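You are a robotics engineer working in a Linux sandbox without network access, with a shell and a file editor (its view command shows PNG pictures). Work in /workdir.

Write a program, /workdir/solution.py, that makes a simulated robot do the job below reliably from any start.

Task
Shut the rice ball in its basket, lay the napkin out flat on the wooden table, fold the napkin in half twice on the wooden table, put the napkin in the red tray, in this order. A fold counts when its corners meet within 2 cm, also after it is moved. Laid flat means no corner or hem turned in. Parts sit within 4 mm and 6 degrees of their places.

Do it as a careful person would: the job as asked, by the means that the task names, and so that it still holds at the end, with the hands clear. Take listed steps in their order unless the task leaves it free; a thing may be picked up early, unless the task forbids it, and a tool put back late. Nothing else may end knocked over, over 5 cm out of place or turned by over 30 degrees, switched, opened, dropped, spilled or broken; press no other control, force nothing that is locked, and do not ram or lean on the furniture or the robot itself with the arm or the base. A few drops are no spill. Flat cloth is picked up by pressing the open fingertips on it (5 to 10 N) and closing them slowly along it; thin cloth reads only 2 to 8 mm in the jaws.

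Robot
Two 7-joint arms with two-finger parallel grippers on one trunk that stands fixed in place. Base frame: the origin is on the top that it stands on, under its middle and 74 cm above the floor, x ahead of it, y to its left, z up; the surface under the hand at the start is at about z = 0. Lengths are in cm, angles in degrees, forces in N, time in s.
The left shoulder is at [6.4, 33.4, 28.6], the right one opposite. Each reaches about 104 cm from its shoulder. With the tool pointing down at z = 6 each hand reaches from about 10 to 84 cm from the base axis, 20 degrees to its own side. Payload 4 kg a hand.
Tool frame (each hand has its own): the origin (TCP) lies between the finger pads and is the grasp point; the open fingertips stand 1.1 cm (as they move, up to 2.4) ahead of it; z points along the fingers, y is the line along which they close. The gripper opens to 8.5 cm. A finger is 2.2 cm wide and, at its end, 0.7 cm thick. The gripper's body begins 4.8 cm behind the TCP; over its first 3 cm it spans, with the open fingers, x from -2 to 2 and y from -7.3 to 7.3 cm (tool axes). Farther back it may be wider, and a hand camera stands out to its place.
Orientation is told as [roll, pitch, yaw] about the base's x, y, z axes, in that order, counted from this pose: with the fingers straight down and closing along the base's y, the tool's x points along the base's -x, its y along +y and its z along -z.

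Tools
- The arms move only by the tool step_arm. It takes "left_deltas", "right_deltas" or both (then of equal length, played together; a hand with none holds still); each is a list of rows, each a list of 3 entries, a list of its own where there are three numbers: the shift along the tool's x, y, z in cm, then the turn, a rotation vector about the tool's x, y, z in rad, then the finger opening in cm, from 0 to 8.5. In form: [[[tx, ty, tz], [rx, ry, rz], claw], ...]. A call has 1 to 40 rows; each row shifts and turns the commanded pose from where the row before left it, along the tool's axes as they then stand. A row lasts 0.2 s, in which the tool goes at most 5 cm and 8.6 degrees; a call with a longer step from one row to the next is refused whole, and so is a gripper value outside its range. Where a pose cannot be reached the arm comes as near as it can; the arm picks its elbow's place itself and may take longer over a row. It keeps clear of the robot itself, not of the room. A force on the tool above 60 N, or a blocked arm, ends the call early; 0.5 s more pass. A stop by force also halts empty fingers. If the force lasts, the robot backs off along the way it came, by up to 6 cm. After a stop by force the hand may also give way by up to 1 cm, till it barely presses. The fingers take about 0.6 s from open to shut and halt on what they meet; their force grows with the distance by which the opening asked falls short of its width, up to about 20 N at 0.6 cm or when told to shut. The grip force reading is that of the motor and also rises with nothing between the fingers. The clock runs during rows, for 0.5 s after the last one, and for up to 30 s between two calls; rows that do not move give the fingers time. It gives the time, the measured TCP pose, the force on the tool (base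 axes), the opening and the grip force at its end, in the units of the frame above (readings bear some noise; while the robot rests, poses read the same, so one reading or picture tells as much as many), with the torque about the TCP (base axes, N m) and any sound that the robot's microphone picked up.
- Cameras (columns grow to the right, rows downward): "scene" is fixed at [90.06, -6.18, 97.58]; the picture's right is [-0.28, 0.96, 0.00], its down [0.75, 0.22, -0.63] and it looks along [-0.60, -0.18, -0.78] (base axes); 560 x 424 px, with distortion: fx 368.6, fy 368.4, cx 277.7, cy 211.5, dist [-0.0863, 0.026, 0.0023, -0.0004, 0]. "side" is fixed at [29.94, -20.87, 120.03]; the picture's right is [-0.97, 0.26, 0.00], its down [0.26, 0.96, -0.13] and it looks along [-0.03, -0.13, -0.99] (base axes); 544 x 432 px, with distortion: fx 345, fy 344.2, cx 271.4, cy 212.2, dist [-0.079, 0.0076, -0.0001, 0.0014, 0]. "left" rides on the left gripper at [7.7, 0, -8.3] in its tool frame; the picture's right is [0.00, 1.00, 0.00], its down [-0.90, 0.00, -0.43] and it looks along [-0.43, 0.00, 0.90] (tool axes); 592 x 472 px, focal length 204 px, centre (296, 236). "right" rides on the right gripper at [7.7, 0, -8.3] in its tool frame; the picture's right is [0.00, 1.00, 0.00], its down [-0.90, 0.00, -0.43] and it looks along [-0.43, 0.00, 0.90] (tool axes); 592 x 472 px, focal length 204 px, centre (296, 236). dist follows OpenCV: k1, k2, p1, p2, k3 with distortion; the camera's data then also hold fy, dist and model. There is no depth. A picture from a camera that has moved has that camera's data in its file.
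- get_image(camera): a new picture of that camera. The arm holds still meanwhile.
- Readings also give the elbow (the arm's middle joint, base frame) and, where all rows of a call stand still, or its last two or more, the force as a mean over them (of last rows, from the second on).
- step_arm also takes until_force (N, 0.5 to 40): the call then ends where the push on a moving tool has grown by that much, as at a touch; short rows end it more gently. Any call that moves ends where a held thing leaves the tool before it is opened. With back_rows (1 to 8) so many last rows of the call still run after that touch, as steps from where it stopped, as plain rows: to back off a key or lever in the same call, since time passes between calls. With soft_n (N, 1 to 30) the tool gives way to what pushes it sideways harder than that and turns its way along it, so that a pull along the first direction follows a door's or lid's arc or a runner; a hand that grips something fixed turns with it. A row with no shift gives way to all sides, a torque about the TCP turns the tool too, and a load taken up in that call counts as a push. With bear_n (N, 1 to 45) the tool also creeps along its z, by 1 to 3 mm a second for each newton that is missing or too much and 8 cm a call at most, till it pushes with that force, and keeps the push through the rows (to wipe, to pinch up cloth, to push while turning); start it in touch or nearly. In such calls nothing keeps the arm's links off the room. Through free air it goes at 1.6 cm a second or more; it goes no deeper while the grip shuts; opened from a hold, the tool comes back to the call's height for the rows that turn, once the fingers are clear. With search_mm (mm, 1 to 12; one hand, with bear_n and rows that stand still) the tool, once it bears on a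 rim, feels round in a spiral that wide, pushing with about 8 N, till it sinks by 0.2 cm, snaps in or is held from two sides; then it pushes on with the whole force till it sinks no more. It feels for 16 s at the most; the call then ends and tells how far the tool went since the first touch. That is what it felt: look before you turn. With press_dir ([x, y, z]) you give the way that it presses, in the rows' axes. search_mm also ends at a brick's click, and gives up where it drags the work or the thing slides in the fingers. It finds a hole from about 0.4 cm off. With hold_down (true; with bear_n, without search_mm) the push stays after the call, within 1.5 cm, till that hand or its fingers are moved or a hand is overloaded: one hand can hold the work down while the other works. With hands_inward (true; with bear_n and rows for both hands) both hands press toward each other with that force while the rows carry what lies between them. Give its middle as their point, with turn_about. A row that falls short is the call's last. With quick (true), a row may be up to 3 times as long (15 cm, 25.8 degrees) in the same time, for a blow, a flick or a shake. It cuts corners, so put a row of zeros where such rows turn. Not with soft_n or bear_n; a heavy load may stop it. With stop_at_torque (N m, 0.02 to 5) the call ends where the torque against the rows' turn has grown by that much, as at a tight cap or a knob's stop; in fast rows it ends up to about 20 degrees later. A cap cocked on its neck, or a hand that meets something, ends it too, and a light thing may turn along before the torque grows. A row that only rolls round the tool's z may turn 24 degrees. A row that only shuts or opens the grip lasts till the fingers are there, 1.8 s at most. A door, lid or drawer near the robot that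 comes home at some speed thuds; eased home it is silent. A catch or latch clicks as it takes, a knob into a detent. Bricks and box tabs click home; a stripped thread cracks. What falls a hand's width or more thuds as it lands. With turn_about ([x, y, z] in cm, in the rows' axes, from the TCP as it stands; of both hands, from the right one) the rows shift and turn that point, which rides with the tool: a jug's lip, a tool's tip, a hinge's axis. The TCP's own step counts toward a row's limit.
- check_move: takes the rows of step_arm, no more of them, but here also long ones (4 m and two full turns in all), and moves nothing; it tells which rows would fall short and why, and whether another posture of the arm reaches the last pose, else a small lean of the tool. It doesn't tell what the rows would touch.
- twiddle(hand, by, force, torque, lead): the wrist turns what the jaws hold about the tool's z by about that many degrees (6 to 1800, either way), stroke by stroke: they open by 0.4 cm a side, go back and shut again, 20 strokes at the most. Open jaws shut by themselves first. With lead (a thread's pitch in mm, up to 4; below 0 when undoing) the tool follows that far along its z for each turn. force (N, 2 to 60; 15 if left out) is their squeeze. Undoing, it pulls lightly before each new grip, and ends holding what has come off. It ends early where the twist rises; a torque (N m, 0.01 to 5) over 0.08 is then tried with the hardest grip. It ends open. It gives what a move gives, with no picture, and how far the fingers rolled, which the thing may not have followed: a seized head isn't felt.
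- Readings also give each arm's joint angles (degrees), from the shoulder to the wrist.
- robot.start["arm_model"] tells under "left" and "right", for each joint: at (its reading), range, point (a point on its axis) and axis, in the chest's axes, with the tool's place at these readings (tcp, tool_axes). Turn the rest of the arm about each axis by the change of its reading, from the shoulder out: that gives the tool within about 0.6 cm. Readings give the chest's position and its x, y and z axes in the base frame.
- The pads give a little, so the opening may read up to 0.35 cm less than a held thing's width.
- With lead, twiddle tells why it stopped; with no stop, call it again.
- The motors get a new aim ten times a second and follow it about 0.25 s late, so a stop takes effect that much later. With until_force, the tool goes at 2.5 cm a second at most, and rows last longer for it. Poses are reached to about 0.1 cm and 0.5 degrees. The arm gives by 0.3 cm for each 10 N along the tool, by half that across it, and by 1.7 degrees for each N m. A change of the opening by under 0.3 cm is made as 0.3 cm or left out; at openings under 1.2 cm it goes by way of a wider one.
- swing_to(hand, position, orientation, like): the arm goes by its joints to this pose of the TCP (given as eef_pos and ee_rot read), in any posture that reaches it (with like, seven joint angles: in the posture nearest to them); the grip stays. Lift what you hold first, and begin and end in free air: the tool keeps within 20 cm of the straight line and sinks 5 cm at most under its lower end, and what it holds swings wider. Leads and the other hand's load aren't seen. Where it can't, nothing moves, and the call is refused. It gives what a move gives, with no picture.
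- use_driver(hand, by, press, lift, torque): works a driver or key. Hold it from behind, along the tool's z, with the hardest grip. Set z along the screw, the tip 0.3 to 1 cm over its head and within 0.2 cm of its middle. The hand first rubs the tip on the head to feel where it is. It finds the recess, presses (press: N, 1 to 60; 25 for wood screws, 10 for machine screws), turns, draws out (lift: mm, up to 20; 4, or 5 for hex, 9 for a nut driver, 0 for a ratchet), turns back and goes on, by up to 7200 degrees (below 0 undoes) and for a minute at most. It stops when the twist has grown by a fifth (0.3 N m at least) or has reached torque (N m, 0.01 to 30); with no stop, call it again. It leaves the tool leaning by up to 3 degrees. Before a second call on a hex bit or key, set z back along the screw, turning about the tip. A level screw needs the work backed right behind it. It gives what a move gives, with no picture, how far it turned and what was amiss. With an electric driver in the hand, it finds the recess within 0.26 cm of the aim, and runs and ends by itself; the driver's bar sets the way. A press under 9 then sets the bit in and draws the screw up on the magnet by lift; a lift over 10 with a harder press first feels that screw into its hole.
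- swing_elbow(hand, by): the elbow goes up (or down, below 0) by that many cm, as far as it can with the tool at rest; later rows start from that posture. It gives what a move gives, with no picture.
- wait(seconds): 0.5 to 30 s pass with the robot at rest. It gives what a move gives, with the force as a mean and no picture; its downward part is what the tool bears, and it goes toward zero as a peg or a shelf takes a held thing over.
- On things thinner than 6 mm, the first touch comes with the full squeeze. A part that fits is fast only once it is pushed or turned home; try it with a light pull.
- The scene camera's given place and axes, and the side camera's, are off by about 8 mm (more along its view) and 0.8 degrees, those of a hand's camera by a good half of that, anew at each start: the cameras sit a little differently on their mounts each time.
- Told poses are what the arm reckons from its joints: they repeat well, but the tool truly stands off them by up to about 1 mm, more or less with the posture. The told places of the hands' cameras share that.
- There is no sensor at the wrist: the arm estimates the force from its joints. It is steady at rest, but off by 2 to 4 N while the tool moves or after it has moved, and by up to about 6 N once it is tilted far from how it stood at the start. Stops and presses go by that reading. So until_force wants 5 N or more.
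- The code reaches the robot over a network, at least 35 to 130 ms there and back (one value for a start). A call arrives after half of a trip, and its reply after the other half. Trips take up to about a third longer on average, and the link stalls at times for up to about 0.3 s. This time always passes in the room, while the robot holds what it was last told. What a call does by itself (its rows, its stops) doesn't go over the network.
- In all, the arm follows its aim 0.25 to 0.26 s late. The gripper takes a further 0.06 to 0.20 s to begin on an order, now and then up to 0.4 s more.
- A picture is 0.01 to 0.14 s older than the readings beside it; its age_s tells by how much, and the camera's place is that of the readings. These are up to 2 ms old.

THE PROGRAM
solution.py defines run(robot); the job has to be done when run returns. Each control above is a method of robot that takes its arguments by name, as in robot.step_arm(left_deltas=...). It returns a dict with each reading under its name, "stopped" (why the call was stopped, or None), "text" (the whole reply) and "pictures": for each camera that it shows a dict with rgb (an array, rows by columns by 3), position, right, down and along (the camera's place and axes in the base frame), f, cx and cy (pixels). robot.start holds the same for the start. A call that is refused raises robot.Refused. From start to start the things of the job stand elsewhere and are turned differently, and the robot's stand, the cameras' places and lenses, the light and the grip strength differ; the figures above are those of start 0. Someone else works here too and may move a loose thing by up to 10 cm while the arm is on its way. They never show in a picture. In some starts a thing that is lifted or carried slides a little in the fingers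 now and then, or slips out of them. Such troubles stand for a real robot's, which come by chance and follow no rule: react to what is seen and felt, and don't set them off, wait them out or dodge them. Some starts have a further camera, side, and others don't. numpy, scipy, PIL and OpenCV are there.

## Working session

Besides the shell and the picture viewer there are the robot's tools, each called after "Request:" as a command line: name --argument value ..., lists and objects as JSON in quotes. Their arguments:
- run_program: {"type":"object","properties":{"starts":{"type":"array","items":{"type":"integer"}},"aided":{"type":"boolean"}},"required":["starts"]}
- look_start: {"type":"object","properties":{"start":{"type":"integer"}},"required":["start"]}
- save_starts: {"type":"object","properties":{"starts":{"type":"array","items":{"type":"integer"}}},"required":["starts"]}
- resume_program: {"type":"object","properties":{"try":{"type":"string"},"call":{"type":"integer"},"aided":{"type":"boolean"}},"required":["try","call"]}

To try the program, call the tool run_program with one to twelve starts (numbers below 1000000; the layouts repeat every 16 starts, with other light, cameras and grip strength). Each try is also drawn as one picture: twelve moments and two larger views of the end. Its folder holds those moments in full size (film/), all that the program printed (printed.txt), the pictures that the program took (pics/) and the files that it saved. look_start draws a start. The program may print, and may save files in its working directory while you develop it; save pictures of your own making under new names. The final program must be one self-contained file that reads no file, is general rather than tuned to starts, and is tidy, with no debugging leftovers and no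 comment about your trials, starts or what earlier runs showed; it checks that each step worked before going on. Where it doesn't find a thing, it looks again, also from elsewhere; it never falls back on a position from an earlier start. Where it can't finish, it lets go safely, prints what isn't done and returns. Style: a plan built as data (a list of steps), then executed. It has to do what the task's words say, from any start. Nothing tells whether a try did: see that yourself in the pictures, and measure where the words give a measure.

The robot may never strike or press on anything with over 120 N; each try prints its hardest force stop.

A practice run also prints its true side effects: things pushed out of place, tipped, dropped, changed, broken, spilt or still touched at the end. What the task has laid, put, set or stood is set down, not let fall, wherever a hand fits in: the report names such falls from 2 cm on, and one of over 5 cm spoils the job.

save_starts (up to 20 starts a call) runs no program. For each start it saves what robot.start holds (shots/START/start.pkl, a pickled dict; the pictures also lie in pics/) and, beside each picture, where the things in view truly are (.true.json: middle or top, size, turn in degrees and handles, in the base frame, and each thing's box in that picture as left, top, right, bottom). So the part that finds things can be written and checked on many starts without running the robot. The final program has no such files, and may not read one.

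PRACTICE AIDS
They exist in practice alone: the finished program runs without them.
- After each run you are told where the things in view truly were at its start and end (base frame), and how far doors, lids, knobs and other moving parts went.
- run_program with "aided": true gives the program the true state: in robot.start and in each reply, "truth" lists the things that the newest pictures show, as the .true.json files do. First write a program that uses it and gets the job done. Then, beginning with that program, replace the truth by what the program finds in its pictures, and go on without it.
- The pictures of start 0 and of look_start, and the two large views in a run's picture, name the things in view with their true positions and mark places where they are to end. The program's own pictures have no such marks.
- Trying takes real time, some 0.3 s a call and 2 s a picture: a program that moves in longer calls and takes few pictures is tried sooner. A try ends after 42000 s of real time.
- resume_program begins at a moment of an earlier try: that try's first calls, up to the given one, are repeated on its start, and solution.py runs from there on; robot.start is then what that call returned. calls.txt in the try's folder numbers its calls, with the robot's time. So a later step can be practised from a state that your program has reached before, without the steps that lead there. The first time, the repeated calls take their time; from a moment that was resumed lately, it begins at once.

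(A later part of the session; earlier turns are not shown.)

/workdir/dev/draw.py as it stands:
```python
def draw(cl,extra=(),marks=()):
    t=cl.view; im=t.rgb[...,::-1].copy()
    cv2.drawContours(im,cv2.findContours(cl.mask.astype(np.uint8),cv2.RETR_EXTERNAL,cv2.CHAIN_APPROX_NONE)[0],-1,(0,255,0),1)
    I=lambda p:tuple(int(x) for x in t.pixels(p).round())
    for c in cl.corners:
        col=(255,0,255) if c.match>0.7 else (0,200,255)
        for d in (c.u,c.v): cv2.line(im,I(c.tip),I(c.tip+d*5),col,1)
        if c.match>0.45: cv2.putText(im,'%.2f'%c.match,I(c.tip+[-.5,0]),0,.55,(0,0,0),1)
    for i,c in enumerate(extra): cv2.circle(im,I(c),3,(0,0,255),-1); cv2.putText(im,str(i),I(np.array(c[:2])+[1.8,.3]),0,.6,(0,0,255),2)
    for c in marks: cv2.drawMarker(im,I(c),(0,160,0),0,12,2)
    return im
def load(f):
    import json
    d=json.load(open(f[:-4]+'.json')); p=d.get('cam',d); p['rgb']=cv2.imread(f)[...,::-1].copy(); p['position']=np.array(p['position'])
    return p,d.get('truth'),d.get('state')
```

```bash
cd /workdir; cat dev/t33.py dev/t34.py
```

```text
exec(open('/workdir/dev/off.py').read())
import pickle
S=[]
for run in sys.argv[1:]:
  for d in sorted(glob.glob('runs/%s_start*'%run)):
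    flat=None
    for l,pic,cal in events(d):
        if l.startswith('STEP lay_out True'): flat=picture_of(pic,cal)
        if l.startswith('STEP check_folds') and flat: S.append((d[-3:],flat,picture_of(pic,cal))); flat=None
pickle.dump(S,open('v/squares.pkl','wb')); print(len(S))
exec(open('/workdir/dev/off.py').read())
import pickle
tiles=[]; E=[]
for n,(p0,T0,_),(p,T,_) in pickle.load(open('v/squares.pkl','rb')):
    w0=Weave(cloth_of(p0,T0)); phase=(w0.middle+(17.5,-17.5))*(-1,-1)
    f=np.array(T0['napkin']['own_corners']); it=int(np.argmax(f[:,0]-f[:,1])); oc=np.array(T['napkin']['own_corners']); rear=np.argsort(f[:,0])[:2]; top=np.argsort(f[:,0])[2:]
    c=cloth_of(p,T,22.,.5); w=Weave(c)
    if len(w.marks)<10: print(n,'no lattice'); continue
    keep=c.inside(w.places)>0.7; w.places,w.marks=w.places[keep],w.marks[keep]
    o=w.on_cloth(c.outline[::2]); lo,hi=np.percentile(o,[12,88],axis=0); guess=np.array([lo[0],hi[1]])
    tip=phase+3.5*np.round((guess-phase)/3.5)
    near=(o[:,1]>tip[1]-7)&(o[:,1]<tip[1]-2); nx=(o[:,0]>tip[0]+2)&(o[:,0]<tip[0]+7)
    length=np.median(o[near&(o[:,0]>tip[0]+9),0])-tip[0]; peek=tip[0]-np.median(o[near&(o[:,0]<tip[0]+9),0]); peeky=np.median(o[nx&(o[:,1]>tip[1]-9),1])-tip[1]
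    e=oc[rear,:2].mean(0)-oc[top,:2].mean(0)
    a,b=np.mgrid[0.25:1.2:.1,0.25:1.2:.1]; tri=(a+b<1.35); pts=np.c_[a[tri],-b[tri]]
    col=lambda m:np.array([c.view.at(L,w.on_table(m)).mean() for L in (c.view.warmth,np.log(c.view.light))])
    d=col(tip+pts)-col(tip+(3.5,-3.5)+pts+(.3,-.3))
    print(n,'c%d'%it,'tiperr',(w.on_table(tip)-oc[it,:2]).round(1),'z%.1f'%oc[it,2],'len %.1f peek %.1f %.1f'%(length,peek,peeky),'e',e.round(1),'diff',d.round(2),'max %.1f'%max(dist(a,b) for a in oc for b in oc)); E.append((e[0],length,peek))
    g=np.stack(np.meshgrid(np.arange(-1.5,4.5,6/150),np.arange(-4.5,1.5,6/150),indexing='ij'),-1)+tip
    im=sample(p['rgb'],project(p,np.dstack([w.on_table(g.reshape(-1,2)).reshape(g.shape),np.full(g.shape[:2],.5)])))[...,::-1].copy()
    cv2.rectangle(im,(int(2.75*25),int(1.5*25)),(int(4.5*25),int(3.25*25)),(0,200,0),1); cv2.putText(im,'%s %.1f'%(n,max(dist(a,b) for a in oc for b in oc)),(2,12),0,.45,(0,0,0),1); tiles.append(im)
while len(tiles)%8: tiles.append(0*tiles[0])
cv2.imwrite('v/a.png',np.vstack([np.hstack(tiles[i:i+8]) for i in range(0,len(tiles),8)]))
E=np.array(E); k=np.polyfit(E[:,1],E[:,0],1); print(k,(np.polyval(k,E[:,1])-E[:,0]).std())
```

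```bash
cd /workdir && grep -h -E "MARK|SHORT|FLAT" runs/073*/log.txt | cut -c1-150 | head -60; cat dev/full.py dev/from.py dev/bv.sh dev/build.sh dev/off.py
```

```text
   MARK short 1.98 [53.3,-23.6] [0.7,-0.7]
   MARK before c1 [50.6,-21.1,1.0] diag 45.62 others [[18.1,-24.7],[17.7,10.5],[52.6,11.5]]
   MARK touch -0.16
   MARK swept 2 c1 [50.8,-21.2,1.3] diag 45.83 others [[18.1,-24.7],[17.7,10.5],[52.6,11.5]]
   MARK swept 3 c1 [51.3,-21.8,1.8] diag 46.61 others [[18.1,-24.7],[17.7,10.5],[52.6,11.5]]
   MARK swept 4 c1 [52.9,-23.4,1.4] diag 48.87 others [[18.1,-24.7],[17.7,10.5],[52.6,11.5]]
   MARK swept 5 c1 [53.2,-23.8,0.6] diag 49.36 others [[18.1,-24.7],[17.7,10.5],[52.6,11.5]]
   MARK lifted c1 [52.4,-22.9,1.9] diag 48.16 others [[18.1,-24.7],[17.7,10.5],[52.6,11.5]]
   SHORT [0.5,0.7,0.2,0.4] 0.24
   FLAT? area 1.012 marks 100 spread True 0.99 off [-0.1,0.7]
   SHORT [0.5,0.7,0.2,0.4] 0.24
   MARK after c1 [52.4,-22.9,1.9] diag 48.16 others [[18.1,-24.7],[17.7,10.5],[52.6,11.5]]
   MARK short 0.69 [53.2,-23.5] [0.7,-0.7]
   MARK before c1 [52.4,-22.9,1.9] diag 48.16 others [[18.1,-24.7],[17.7,10.5],[52.6,11.5]]
   MARK touch 0.15
   MARK swept 2 c1 [52.4,-22.9,1.9] diag 48.16 others [[18.1,-24.7],[17.7,10.5],[52.6,11.5]]
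   MARK swept 3 c1 [52.4,-22.9,1.9] diag 48.16 others [[18.1,-24.7],[17.7,10.5],[52.6,11.5]]
   MARK swept 4 c1 [52.4,-22.9,1.9] diag 48.16 others [[18.1,-24.7],[17.7,10.5],[52.6,11.5]]
   MARK swept 5 c1 [53.1,-23.7,0.9] diag 49.22 others [[18.1,-24.7],[17.7,10.5],[52.6,11.5]]
   MARK pressed c1 [54.8,-25.2,0.1] diag 49.86 others [[19.3,-25.8],[19.0,9.5],[53.9,10.3]]
   MARK lifted c1 [54.2,-24.7,1.4] diag 49.08 others [[19.3,-25.8],[19.0,9.5],[53.9,10.3]]
   SHORT [0.4,0.2,0.2,0.4] 0.26
   FLAT? area 1.018 marks 100 spread True 0.98 off [1.2,-0.5]
   SHORT [0.4,0.2,0.2,0.4] 0.26
   MARK after c1 [54.2,-24.7,1.4] diag 49.08 others [[19.3,-25.8],[19.0,9.5],[53.9,10.3]]
def verdict(job,step,worked):
    if step.act is lay_out and not worked and job.layings>=V.get('most',7): raise Failed('dev: enough layings')
    if step.act in (check_folds,put_in_tray) and V.get('once'): return True
    return worked
def run(robot):
    job=resumed(robot); job.layings=1; names=[s.name for s in PLAN]; index=[s.act.__name__ for s in PLAN].index(V['first'])
    if V.get('park'): make_room(job)
    if V['first'] in ("slide_to_edge","fold_again"): view_folded(job,C()); job.lengths=np.linalg.norm(np.subtract(*job.cloth.ends()),axis=1)
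    elif V['first'] in ('lay_out','fold_once'): find_napkin(job)
    for _ in range(V.get('steps',8)):
        step=PLAN[index]; worked=step.act(job); log('STEP',step.act.__name__,worked,'call',job.rig.robot.n); log('   MARK STEP',step.act.__name__,worked)
        if step.act.__name__==V.get('last','put_in_tray') or not(worked or V.get('redo')): break
        index=index+1 if worked else names.index(step.back or step.name)
#!/bin/bash
# bv.sh experiment "dict args"
cd /workdir; echo "V=dict($2)" > dev/var.py; dev/build.sh dev/var.py $1
#!/bin/bash
# build.sh [experiment files]: src parts + dev hooks + experiment
cd /workdir; cat src/*.py dev/hooks.py dev/draw.py dev/mnt.py "$@" > solution.py; python3 -m py_compile solution.py && python3 -m pyflakes solution.py 2>/dev/null | head
"""offline helpers: exec the built solution; iterate logged views"""
import re,glob,json,os,sys
os.chdir('/workdir')
import subprocess
_src=''.join(open(f).read() for f in sorted(glob.glob('src/*.py')))
_src='\n'.join(l for l in _src.split('\n') if not l.rstrip().endswith('#DEV'))
exec(_src); exec(open('dev/draw.py').read())
def events(d):
    """yields (kind, line, last picture file, mounts)"""
    cal={'left':[],'right':[]}; pic=None
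    for l in open(d+'/log.txt'):
        m=re.match(r'   CAL (\w+) (\[.*\])',l)
        if m: cal[m[1]].append(np.array(eval(m[2]))/10)
        m=re.match(r'#(\d+) pic (\w+)',l)
        if m: pic=(d+'/p%03d_%s.png'%(int(m[1]),m[2]),m[2])
        yield l,pic,cal
def picture_of(pic,cal):
    p,truth,st=load(pic[0]); h=pic[1]
    if h in cal:
        p=dict(remounted(p,np.mean(cal[h][-2:],0) if cal[h] else np.zeros(3)),gap=st[h+'_finger_gap'])
    return p,truth,st
def cloth_of(p,truth,half=26.,z=.1,centre=None,tray=True,least=60.):
    tb=truth['wooden table']['top']; table=Table(tb[0]+39.85,tb[1]+69.5)
    view=TopView(p,truth['napkin']['centre'][:2] if centre is None else centre,half,z); al=table.holds(view.grid,-.1)
    for b in ((6.4,33.4),(6.4,-33.4)): al&=np.linalg.norm(view.grid-b,axis=-1)>7
    tr=Tray(np.array(truth['red tray']['centre'][:2]),truth['red tray']['yaw']).covers(view.grid,.7)
    return Cloth.find(view,al&~tr if tray else al,least,tr)
```

```bash
cd /workdir && for s in 172 173 174 175 176 177 178 179 180 181 182 183; do echo "== $s"; grep -h -E "SHORT|STEP (lay_out|fold_once|slide_to|fold_again|check_folds)" runs/072_start$s/log.txt | sed -e 's/   SHORT/S/; s/STEP //; s/ t=[0-9]* call/@/; s/lay_out/L/; s/False/F/; s/True/T/' | tr '\n' ' ' | cut -c1-900; echo; done
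```

```text
== 172
S [-0.0,1.8,1.5,0.1] 1.59 S [-0.0,1.2,0.3,0.1] 0.68 S [-0.0,1.2,0.3,0.1] 0.68 S [0.0,0.9,0.3,0.1] 0.40 S [0.0,0.9,0.3,0.1] 0.40 L F@ 142 S [0.8,0.2,0.6,0.7] 1.01 S [0.4,1.0,0.2,0.1] 0.34 S [0.4,1.0,0.2,0.1] 0.34 S [0.4,0.7,0.3,0.2] 0.29 S [0.4,0.7,0.3,0.2] 0.29 L T@ 176 fold_once T@ 198 slide_to_edge T@ 221 fold_again F@ 234 slide_to_edge T@ 234 fold_again F@ 246 slide_to_edge T@ 246 fold_again F@ 258 slide_to_edge T@ 258 fold_again F@ 270 slide_to_edge T@ 270 fold_again F@ 282 

== 173

== 174
L F@ 120 L F@ 151 S [1.5,1.8,2.2,-0.8] 2.33 S [-0.0,0.3,0.8,3.3] 3.67 L F@ 196 S [1.3,0.1,0.4,-0.0] 0.99 S [1.3,0.1,0.4,-0.0] 0.99 S [1.6,0.3,0.5,0.1] 0.84 S [1.6,0.3,0.5,0.1] 0.84 S [0.3,0.4,0.0,0.8] 0.57 S [0.3,0.4,0.0,0.8] 0.57 L T@ 231 fold_once T@ 251 slide_to_edge T@ 258 fold_again T@ 273 check_folds T@ 277 

== 175
S [0.8,0.3,0.3,-0.2] 0.75 S [0.4,0.4,-0.1,1.0] 0.55 S [0.4,0.4,-0.1,1.0] 0.55 S [0.3,0.3,-0.2,0.7] 0.29 S [0.3,0.3,-0.2,0.7] 0.29 L T@ 144 fold_once T@ 164 slide_to_edge T@ 171 fold_again T@ 186 check_folds T@ 190 

== 176
L F@ 132 L F@ 150 S [1.2,0.2,0.2,0.1] 0.62 S [1.2,0.2,0.2,0.1] 0.62 S [1.4,0.2,0.3,0.1] 0.54 S [1.4,0.2,0.3,0.1] 0.54 S [0.1,0.6,0.2,0.3] 0.27 S [0.1,0.6,0.2,0.3] 0.27 L T@ 184 fold_once T@ 204 slide_to_edge T@ 211 fold_again T@ 226 check_folds T@ 228 

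== 177
L F@ 105 L F@ 143 L F@ 181 S [2.4,1.9,0.2,0.6] 1.08 S [2.4,1.9,0.2,0.6] 1.08 S [0.4,2.0,0.3,0.4] 0.57 S [0.4,2.0,0.3,0.4] 0.57 S [0.4,2.0,0.2,0.4] 0.56 S [0.4,2.0,0.2,0.4] 0.56 L F@ 215 S [1.9,0.2,1.0,2.4] 1.01 S [0.6,2.0,0.2,1.6] 0.86 S [0.6,2.0,0.2,1.6] 0.86 S [0.2,1.2,0.5,2.0] 0.55 S [0.2,1.2,0.5,2.0] 0.55 L F@ 244 S [0.3,2.0,0.2,1.2] 1.66 S [1.4,0.3,2.0,0.1] 1.74 S [1.4,0.3,2.0,0.1] 1.74 S [2.0,0.1,1.2,0.4] 1.19 S [2.0,0.1,1.2,0.4] 1.19 L F@ 281 S [1.1,0.2,2.0,0.3] 1.20 S [1.1,0.2,2.0,0.3] 1.20 S [1.4,0.3,2.1,0.2] 1.25 S [1.4,0.3,2.1,0.2] 1.25 S [1.2,0.3,2.1,0.2] 0.60 S [1.2,0.3,2.1,0.2] 0.60 L F@ 312 S [0.3,1.2,0.3,2.0] 1.14 S [0.3,1.2,0.3,2.0] 1.14 S [1.5,0.3,2.1,0.1] 1.22 S [1.5,0.3,2.1,0.1] 1.22 S [0.4,2.0,0.1,1.2] 0.55 S [0.4,2.0,0.1,1.2] 0.55 L F@ 344 S [1.2,0.3,2.0,0.2] 1.19 S [1.2,0.3,2.0,0.2] 1.19 S [1.4,0.3,2.1,0.1] 1.30 S [1.4,0.3,2.1,0.1] 1.30 S [1.0,0.3,2.0,0.0] 0.57 S [

== 178
L F@ 116 S [-0.2,1.4,3.1,2.9] 3.31 L F@ 133 S [2.3,1.4,2.2,-0.1] 2.69 S [0.2,3.4,0.7,0.4] 4.18 L F@ 162 S [0.4,0.5,1.1,0.2] 0.52 S [0.4,0.5,1.1,0.2] 0.52 S [0.1,0.4,0.5,0.6] 0.33 S [0.1,0.4,0.5,0.6] 0.33 L T@ 187 fold_once T@ 209 slide_to_edge T@ 223 fold_again T@ 238 check_folds T@ 240 S [0.6,0.8,0.1,0.2] 0.42 S [0.6,0.8,0.1,0.2] 0.42 S [0.3,0.4,0.6,0.2] 0.37 S [0.3,0.4,0.6,0.2] 0.37 L T@ 304 fold_once T@ 326 slide_to_edge T@ 333 fold_again T@ 348 check_folds T@ 350 

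== 179
S [0.5,0.8,-0.1,0.2] 0.62 S [0.5,0.8,-0.1,0.2] 0.62 S [0.2,0.4,0.9,-0.1] 0.62 S [0.2,0.4,0.9,-0.1] 0.62 L T@ 121 fold_once T@ 143 slide_to_edge T@ 150 fold_again T@ 165 check_folds T@ 167 

== 180
S [0.3,1.2,0.9,-0.2] 1.41 S [0.8,0.3,-0.2,0.2] 0.59 S [0.8,0.3,-0.2,0.2] 0.59 L T@ 127 fold_once T@ 149 slide_to_edge T@ 156 fold_again T@ 171 check_folds F@ 175 L F@ 231 L F@ 271 L F@ 288 L F@ 322 L F@ 340 L F@ 357 L F@ 374 L F@ 415 L F@ 453 L F@ 471 S [0.2,1.1,0.7,1.4] 1.97 S [0.0,1.1,0.3,1.0] 1.25 S [0.0,1.1,0.3,1.0] 1.25 S [1.0,0.5,0.9,0.0] 0.47 S [1.0,0.5,0.9,0.0] 0.47 L F@ 526 S [0.3,1.1,0.3,1.6] 1.52 S [-0.1,1.1,0.4,0.9] 0.92 S [-0.1,1.1,0.4,0.9] 0.92 S [1.1,0.3,0.8,0.1] 0.64 S [1.1,0.3,0.8,0.1] 0.64 L F@ 555 S [0.3,1.1,0.4,1.2] 1.42 S [0.0,1.1,0.4,1.3] 1.28 S [0.0,1.1,0.4,1.3] 1.28 S [0.1,1.0,0.3,1.3] 0.92 S [0.1,1.0,0.3,1.3] 0.92 L F@ 590 

== 181
L F@ 104 L F@ 119 L F@ 149 L F@ 187 L F@ 210 L F@ 225 L F@ 243 L F@ 260 S [1.0,0.5,1.4,2.4] 1.52 S [1.0,0.5,1.4,2.4] 1.52 S [1.4,0.5,0.4,0.6] 0.69 S [1.4,0.5,0.4,0.6] 0.69 S [1.4,0.1,0.7,0.6] 0.52 S [1.4,0.1,0.7,0.6] 0.52 L F@ 291 S [0.9,1.2,0.2,0.9] 1.12 S [0.9,1.2,0.2,0.9] 1.12 S [0.2,1.2,0.3,0.9] 0.96 S [0.2,1.2,0.3,0.9] 0.96 S [0.3,1.2,0.2,0.8] 0.77 S [0.3,1.2,0.2,0.8] 0.77 L F@ 328 S [1.4,0.3,1.3,2.4] 1.36 S [1.4,0.3,1.3,2.4] 1.36 S [1.5,0.3,1.3,0.6] 1.14 S [1.5,0.3,1.3,0.6] 1.14 S [1.3,0.2,1.2,0.6] 0.90 S [1.3,0.2,1.2,0.6] 0.90 L F@ 362 S [0.6,0.2,1.3,2.4] 1.22 S [0.6,0.2,1.3,2.4] 1.22 S [1.3,0.6,0.6,0.2] 0.47 S [1.3,0.6,0.6,0.2] 0.47 S [0.5,0.3,1.2,0.6] 0.50 S [0.5,0.3,1.2,0.6] 0.50 L F@ 391 S [1.2,1.2,0.4,1.0] 1.09 S [1.2,1.2,0.4,1.0] 1.09 S [0.2,1.2,0.6,0.8] 0.39 S [0.2,1.2,0.6,0.8] 0.39 S [0.1,1.2,0.4,0.7] 0.34 S [0.1,1.2,0.4,0.7] 0.34 L F@ 423 S [1.2,0.4,1.0,1.6] 1.02 S [1.2,0

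== 182
S [1.3,2.3,0.8,0.0] 0.91 S [0.1,0.1,0.5,0.1] 0.22 S [0.1,0.1,0.5,0.1] 0.22 L T@ 122 fold_once T@ 144 slide_to_edge T@ 151 fold_again T@ 166 check_folds F@ 170 S [1.1,0.2,0.1,0.5] 0.34 S [1.1,0.2,0.1,0.5] 0.34 S [0.4,0.8,0.2,0.1] 0.13 S [0.4,0.8,0.2,0.1] 0.13 L T@ 227 fold_once T@ 249 slide_to_edge T@ 256 fold_again T@ 271 check_folds T@ 273 S [0.5,0.2,1.0,0.7] 0.90 S [0.7,0.6,0.2,1.2] 0.60 S [0.7,0.6,0.2,1.2] 0.60 S [0.5,0.6,0.2,1.1] 0.71 S [0.5,0.6,0.2,1.1] 0.71 L F@ 353 S [0.4,0.9,0.3,0.2] 0.74 S [0.4,0.9,0.3,0.2] 0.74 S [0.6,1.1,0.5,0.9] 0.55 S [0.6,1.1,0.5,0.9] 0.55 S [0.6,0.5,0.1,0.1] 0.41 S [0.6,0.5,0.1,0.1] 0.41 L T@ 382 fold_once T@ 404 slide_to_edge T@ 411 fold_again T@ 426 check_folds T@ 428 

== 183
L F@ 111 S [2.2,0.0,0.2,-0.0] 0.99 S [2.2,0.0,0.2,-0.0] 0.99 S [0.1,0.2,0.1,0.1] 0.13 S [0.1,0.2,0.1,0.1] 0.13 L T@ 133 fold_once T@ 155 slide_to_edge T@ 164 fold_again T@ 179 check_folds T@ 183 S [0.5,0.3,0.1,0.9] 1.53 S [0.5,0.3,0.1,0.9] 1.53 S [0.4,0.3,0.2,0.9] 0.91 S [0.4,0.3,0.2,0.9] 0.91 S [0.3,0.3,0.2,0.5] 0.42 S [0.3,0.3,0.2,0.5] 0.42 L T@ 254 fold_once T@ 274 slide_to_edge T@ 281 fold_again T@ 296 check_folds T@ 298 
```

```bash
cd /workdir && cat dev/t31.py | head -30; python3 dev/t31.py 071 072 2>&1 | cut -c1-200 | head -40
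```

```text
"""bent corners when flat, by the layer that they become, and where they end"""
exec(open('/workdir/dev/off.py').read())
for run in sys.argv[1:]:
  for d in sorted(glob.glob('runs/%s_start*'%run)):
    flat=None; last=None; short=''
    for l in open(d+'/log.txt'):
        m=re.match(r'   NAP v\d+ (\[\[.*\]\])',l)
        if m: last=np.array(eval(m[1]))
        if 'SHORT' in l: short=l.split()[1]
        if l.startswith('STEP lay_out True'): flat=last; sh=short; strip=None
        if l.startswith('STEP fold_once True'): strip=last
        if l.startswith('STEP check_folds') and flat is not None:
            fin=last; right=np.argsort(flat[:,1])[:2]; left=np.argsort(flat[:,1])[2:]
            order=[right[np.argmin(flat[right,0])],left[np.argmin(flat[left,0])],left[np.argmax(flat[left,0])],right[np.argmax(flat[right,0])]]
            med=np.median(fin[:,:2],0)
            print(d[-3:],' '.join('c%d z%.1f'%(i,flat[i,2]) for i in order),'| strip',' '.join('(%4.1f %4.1f z%.1f)'%(*(strip[a,:2]-strip[b,:2]),strip[b,2]) for a,b in ((order[0],order[1]),(order[3],order[2]))),'| end',' '.join('%.1f/z%.1f'%(dist(fin[i,:2],med),fin[i,2]) for i in order),'= %.1f'%max(dist(a,b) for a in fin for b in fin)); flat=None
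160 c3 z0.1 c2 z0.6 c1 z0.1 c0 z0.1 | strip ( 0.2 -0.5 z2.1) ( 0.4 -0.1 z0.2) | end 0.5/z0.1 0.1/z0.4 0.2/z0.8 0.1/z0.8 = 0.9
161 c0 z0.7 c3 z1.4 c2 z1.2 c1 z0.1 | strip (-0.7  0.0 z1.7) ( 1.2  0.5 z1.6) | end 0.5/z0.1 0.1/z1.0 1.5/z0.3 0.1/z1.0 = 1.9
162 c3 z0.1 c0 z2.0 c1 z0.1 c2 z0.3 | strip (-0.7 -0.2 z1.9) ( 0.1 -0.3 z0.1) | end 0.5/z0.6 0.9/z1.0 0.5/z0.6 1.0/z0.7 = 1.9
163 c2 z1.1 c1 z0.1 c0 z0.1 c3 z0.1 | strip (-0.2 -0.5 z0.1) (-0.1 -0.2 z0.1) | end 0.2/z0.1 0.7/z0.1 0.2/z0.9 0.5/z0.9 = 1.4
164 c0 z1.4 c1 z0.1 c2 z0.3 c3 z0.1 | strip ( 0.1 -0.5 z0.1) (-1.4 -1.5 z0.5) | end 0.1/z0.1 0.6/z0.1 0.1/z0.4 1.9/z0.5 = 2.5
165 c3 z0.1 c0 z0.8 c1 z0.4 c2 z0.1 | strip (-0.5 -0.1 z1.0) (-0.3  0.0 z0.9) | end 0.2/z0.1 0.4/z0.2 0.2/z0.2 0.7/z0.6 = 1.2
166 c2 z2.0 c1 z0.1 c0 z0.1 c3 z0.1 | strip ( 0.6 -0.4 z0.1) ( 0.8 -0.2 z0.1) | end 0.2/z0.1 0.5/z0.1 0.5/z0.3 0.3/z0.4 = 0.9
167 c2 z1.8 c1 z0.1 c0 z0.3 c3 z1.8 | strip (-0.9 -0.4 z0.3) (-0.9 -0.6 z0.2) | end 0.9/z0.1 0.4/z0.2 0.9/z0.9 16.3/z1.0 = 17.0
168 c3 z0.1 c2 z0.1 c1 z0.1 c0 z1.1 | strip (-0.3 -0.6 z0.2) ( 0.1 -0.3 z0.1) | end 0.6/z0.1 0.7/z0.2 0.5/z1.0 0.4/z1.0 = 1.5
169 c3 z0.1 c2 z0.7 c1 z0.1 c0 z0.6 | strip (-0.2 -0.4 z0.8) (-0.5 -0.2 z0.1) | end 0.5/z0.1 0.7/z0.4 0.9/z0.5 0.9/z1.3 = 1.8
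170 c0 z1.8 c1 z0.8 c2 z0.1 c3 z0.1 | strip ( 0.3 -0.3 z0.7) ( 0.1 -0.4 z0.1) | end 0.3/z0.1 0.2/z0.5 0.4/z0.5 0.3/z0.4 = 0.7
171 c3 z0.3 c0 z1.1 c1 z0.1 c2 z0.1 | strip (-0.6 -0.3 z1.2) (-0.1 -0.6 z0.6) | end 0.1/z0.1 0.7/z0.2 0.1/z0.2 0.6/z0.2 = 1.4
174 c0 z0.1 c3 z1.2 c2 z0.1 c1 z0.1 | strip (-0.6 -0.6 z1.1) (-1.8 -1.8 z0.3) | end 0.5/z0.6 0.3/z0.8 0.4/z1.6 2.1/z0.8 = 2.4
175 c3 z0.1 c0 z0.1 c1 z0.8 c2 z0.1 | strip ( 0.5  0.3 z0.5) ( 1.3 -0.4 z0.8) | end 0.2/z0.1 0.2/z0.2 0.3/z0.4 1.2/z0.1 = 1.4
176 c3 z0.1 c2 z0.6 c1 z0.1 c0 z0.1 | strip ( 0.4 -0.8 z2.2) ( 0.1 -0.2 z0.5) | end 0.7/z0.2 0.2/z0.4 0.2/z0.5 0.2/z0.6 = 0.9
178 c0 z0.1 c3 z0.1 c2 z1.5 c1 z0.1 | strip (-0.5 -0.3 z0.3) ( 0.0 -0.8 z1.3) | end 0.4/z0.1 0.2/z0.2 0.4/z0.2 0.5/z0.7 = 1.0
178 c2 z0.1 c3 z1.6 c0 z0.9 c1 z0.8 | strip ( 0.2  0.2 z2.1) ( 0.4  0.1 z0.8) | end 0.1/z0.5 0.4/z0.7 0.8/z0.2 1.5/z1.7 = 2.5
179 c3 z0.2 c0 z0.2 c1 z1.7 c2 z0.1 | strip (-0.5 -0.6 z0.2) (-0.4  1.3 z1.9) | end 0.3/z0.1 0.6/z0.1 0.2/z0.1 0.2/z0.5 = 0.9
180 c3 z0.4 c0 z0.8 c1 z0.1 c2 z1.8 | strip (-0.7 -0.3 z0.9) (-0.7 -0.4 z0.5) | end 1.1/z0.1 0.5/z0.2 0.7/z0.2 1.5/z2.0 = 3.1
182 c3 z0.4 c0 z1.2 c1 z0.1 c2 z0.8 | strip (-1.4 -0.1 z1.4) (-0.1 -0.2 z0.3) | end 0.5/z0.1 0.4/z0.5 0.3/z0.6 0.3/z1.3 = 1.4
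182 c0 z2.0 c1 z0.4 c2 z0.6 c3 z0.1 | strip ( 0.1  0.1 z1.1) ( 0.3 -0.2 z0.7) | end 2.0/z0.1 2.1/z0.3 2.0/z0.1 2.4/z0.5 = 4.5
182 c0 z1.9 c1 z1.1 c2 z0.2 c3 z0.1 | strip (-0.2 -0.1 z1.4) (-0.3 -1.3 z1.4) | end 0.2/z0.1 0.4/z0.1 0.1/z0.4 0.1/z0.8 = 0.8
183 c0 z1.8 c1 z0.1 c2 z0.1 c3 z0.1 | strip ( 0.1  0.0 z0.3) ( 0.0 -0.3 z0.1) | end 0.6/z0.1 0.2/z0.3 0.4/z0.4 0.4/z0.5 = 1.0
183 c2 z1.3 c1 z0.1 c0 z0.1 c3 z0.1 | strip (-0.7 -0.8 z0.4) ( 0.2 -0.1 z0.1) | end 0.9/z0.1 0.4/z0.1 0.4/z1.1 0.4/z1.3 = 1.7
```

View /workdir/v/a.png

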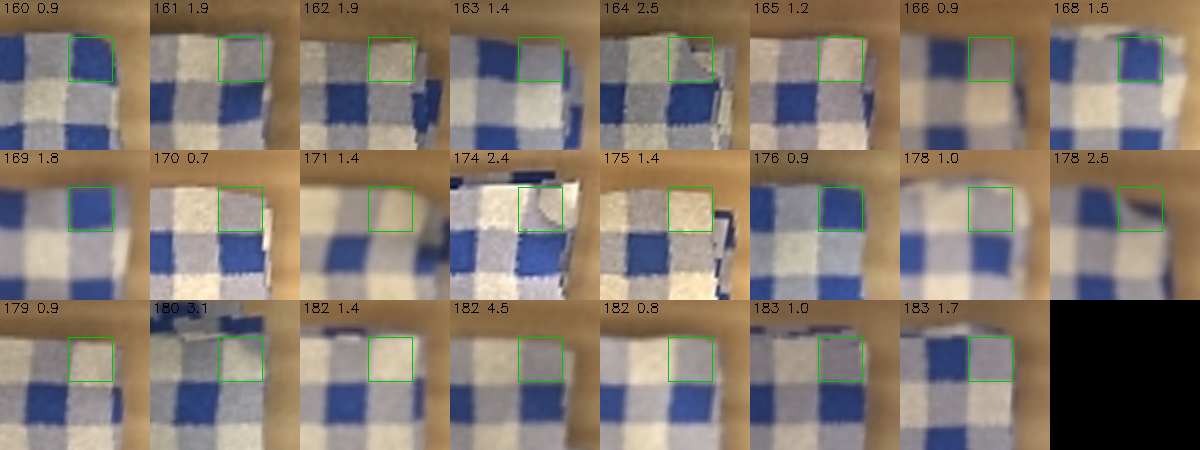

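```bash
cd /workdir && sed -n 1,75p src/30_views.py; python3 dev/t34.py | cut -c1-140
```

```text
# ---------------------------------------------------------------- pictures

def camera_axes(picture):
    return np.array([picture["right"], picture["down"], picture["along"]], float)


def project(picture, points):
    """Pixels of points in the base frame."""
    q = (np.asarray(points, float) - picture["position"]) @ camera_axes(picture).T
    depth = np.maximum(q[..., 2], 1e-3)
    x, y = q[..., 0] / depth, q[..., 1] / depth
    if "dist" in picture:
        k1, k2, p1, p2, k3 = picture["dist"]
        r2 = np.minimum(x * x + y * y, 2.0)
        k = 1 + r2 * (k1 + r2 * (k2 + r2 * k3))
        x, y = (x * k + 2 * p1 * x * y + p2 * (r2 + 2 * x * x),
                y * k + p1 * (r2 + 2 * y * y) + 2 * p2 * x * y)
    return np.stack([picture["f"] * x + picture["cx"],
                     picture.get("fy", picture["f"]) * y + picture["cy"]], -1)


def remounted(picture, shift):
    """The picture with its camera shifted in the camera's own axes."""
    return dict(picture, position=picture["position"] + shift @ camera_axes(picture))


def mount_error(picture, at, gap):
    """How far a hand camera truly stands off its told place, in its own axes.

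    It is read from the dark shapes of the wide open fingertips in front of bare wood.
    """
    left, top = int(picture["cx"]) - 120, int(picture["cy"]) + 10
    light = cv2.resize(picture["rgb"][top:top + 70, left:left + 240].mean(-1), None, fx=4, fy=4,
                       interpolation=cv2.INTER_CUBIC)
    parts = cv2.connectedComponents((light < 0.7 * np.median(light[:, 320:640])).astype(np.uint8))[1]
    columns, rows = [], []
    for foot, inner in ((parts[-1, :300], np.max), (parts[-1, -300:], np.min)):
        if not foot.any():
            return None
        down, across = np.nonzero(parts == np.bincount(foot[foot > 0]).argmax())
        columns.append((inner(across) / 4 + left - picture["cx"]) / picture["f"])
        rows.append((down.min() / 4 + top - picture["cy"]) / picture["f"])
    if not 0.55 < columns[1] - columns[0] < 0.85 or abs(rows[1] - rows[0]) > 0.015:
        return None
    far, near = (at.p + FINGERTIP_EDGES @ at.axes.T - picture["position"]) @ camera_axes(picture).T
    ahead = far[2] - gap / (columns[1] - columns[0])
    return np.array([far[0] - np.mean(columns) * (far[2] - ahead), near[1] - np.mean(rows) * (near[2] - ahead), ahead])


def behind_gripper(picture, pixels):
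    """Whether the hand's own fingers or body cover these pixels of its camera."""
    out = abs(pixels[..., 0] - picture["cx"]) / picture["f"] - picture["gap"] / 24.6
    down = (pixels[..., 1] - picture["cy"]) / picture["f"] - 0.05 - 0.007 * picture["gap"]
    return (down > 0.35) | ((down > 0.0) & (out > -0.05 - 0.2 * down) & (out < 0.18 + 1.5 * down))


def sample(image, pixels):
    pixels = np.asarray(pixels, np.float32)
    flat = pixels.reshape(-1, pixels.shape[-2], 2) if pixels.ndim > 2 else pixels.reshape(1, -1, 2)
    values = cv2.remap(image, flat[..., 0], flat[..., 1], cv2.INTER_LINEAR, borderMode=cv2.BORDER_REPLICATE)
    return values.reshape(pixels.shape[:-1] + image.shape[2:])


class TopView:
    """A picture redrawn as seen from straight above, for what lies at one height."""

    def __init__(self, picture, centre, half, z=0.1, step=0.1):
        self.picture, self.step = picture, step
        self.origin = np.asarray(centre, float)[:2] - half
        rows, columns = np.mgrid[0:int(2 * half / step), 0:int(2 * half / step)]
        self.grid = self.origin + np.stack([rows, columns], -1) * step
        pixels = project(picture, np.dstack([self.grid, np.full(rows.shape, z)])).astype(np.float32)
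        height, width = picture["rgb"].shape[:2]
160 c0 tiperr [-0.1  0.2] z0.8 len 17.6 peek 0.2 0.4 e [-0.2 -0.2] diff [ 0.21 -0.04] max 0.9
161 c1 tiperr [-0.3 -0.1] z1.0 len 17.5 peek 0.2 0.2 e [-1.  -0.1] diff [-0.03  0.05] max 1.9
162 c2 tiperr [-0.1  0. ] z0.7 len 17.7 peek -0.2 0.8 e [1.3 0.5] diff [ 0.03 -0.25] max 1.9
163 c3 tiperr [-0.4  0.1] z0.9 len 17.6 peek 0.1 0.7 e [0.3 0.7] diff [ 0.12 -0.2 ] max 1.4
164 c3 tiperr [-1.2  1.2] z0.5 len 17.6 peek 0.0 0.7 e [-0.6  1.2] diff [ 0.16 -0.23] max 2.5
165 c2 tiperr [ 0.1 -0.2] z0.6 len 17.6 peek -0.0 0.3 e [0.6 0.1] diff [ 0.01 -0.11] max 1.2
166 c3 tiperr [-0.1 -0.1] z0.4 len 17.6 peek 0.2 0.5 e [-0.1  0.5] diff [ 0.05 -0.15] max 0.9
167 no lattice
168 c0 tiperr [-0.4  0.2] z1.0 len 17.0 peek 0.4 0.7 e [-0.8  0.8] diff [0.18 0.02] max 1.5
169 c0 tiperr [-0.2  0.2] z1.3 len 18.0 peek 0.0 0.5 e [1.2 0.5] diff [0.03 0.2 ] max 1.8
170 c3 tiperr [-0.3  0.3] z0.4 len 17.6 peek -0.1 0.3 e [-0.  -0.1] diff [ 0.08 -0.19] max 0.7
171 c2 tiperr [-0.3 -0.8] z0.2 len 17.7 peek 0.0 1.4 e [0.4 0.7] diff [ 0.03 -0.21] max 1.4
174 c1 tiperr [-1.4  1.4] z0.8 len 17.4 peek 0.2 0.2 e [-1.3  0.4] diff [0.15 0.07] max 2.4
175 c2 tiperr [-0.1  0. ] z0.1 len 17.6 peek -0.4 0.7 e [0.3 0.6] diff [ 0.04 -0.14] max 1.4
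176 c0 tiperr [0.1 0.1] z0.6 len 17.2 peek 0.2 0.1 e [-0.3 -0.5] diff [ 0.19 -0.05] max 0.9
178 c1 tiperr [-0.4  0.1] z0.7 len 17.2 peek 0.3 0.4 e [-0.4 -0. ] diff [ 0.05 -0.12] max 1.0
178 c1 tiperr [-2.   1.3] z1.7 len 17.8 peek 0.2 0.4 e [0.  0.9] diff [ 0.25 -0.54] max 2.5
179 c2 tiperr [ 0.1 -0.2] z0.5 len 17.6 peek -0.0 0.3 e [0.5 0. ] diff [ 0.03 -0.14] max 0.9
180 c2 tiperr [-0.8  0.9] z2.0 len 16.5 peek 1.3 0.1 e [-1.6  0. ] diff [-0.07 -0.16] max 3.1
182 c2 tiperr [-0.3 -0. ] z1.3 len 16.9 peek 0.5 0.5 e [-0.1  0. ] diff [0.01 0.  ] max 1.4
182 c3 tiperr [-0.3  0. ] z0.5 len 19.0 peek -0.0 0.8 e [4.1 1.1] diff [ 0.04 -0.05] max 4.5
182 c3 tiperr [-0.3 -0.1] z0.8 len 17.6 peek 0.0 0.5 e [-0.1  0.2] diff [ 0.02 -0.08] max 0.8
183 c3 tiperr [-0.1  0.1] z0.5 len 17.2 peek 0.5 0.2 e [-0.7 -0.3] diff [ 0.01 -0.09] max 1.0
183 c3 tiperr [-0.1  0.3] z1.3 len 16.8 peek 0.5 0.1 e [-0.8 -0.2] diff [0.01 0.01] max 1.7
[  2.01158556 -35.14973194] 0.5770942394276423
```

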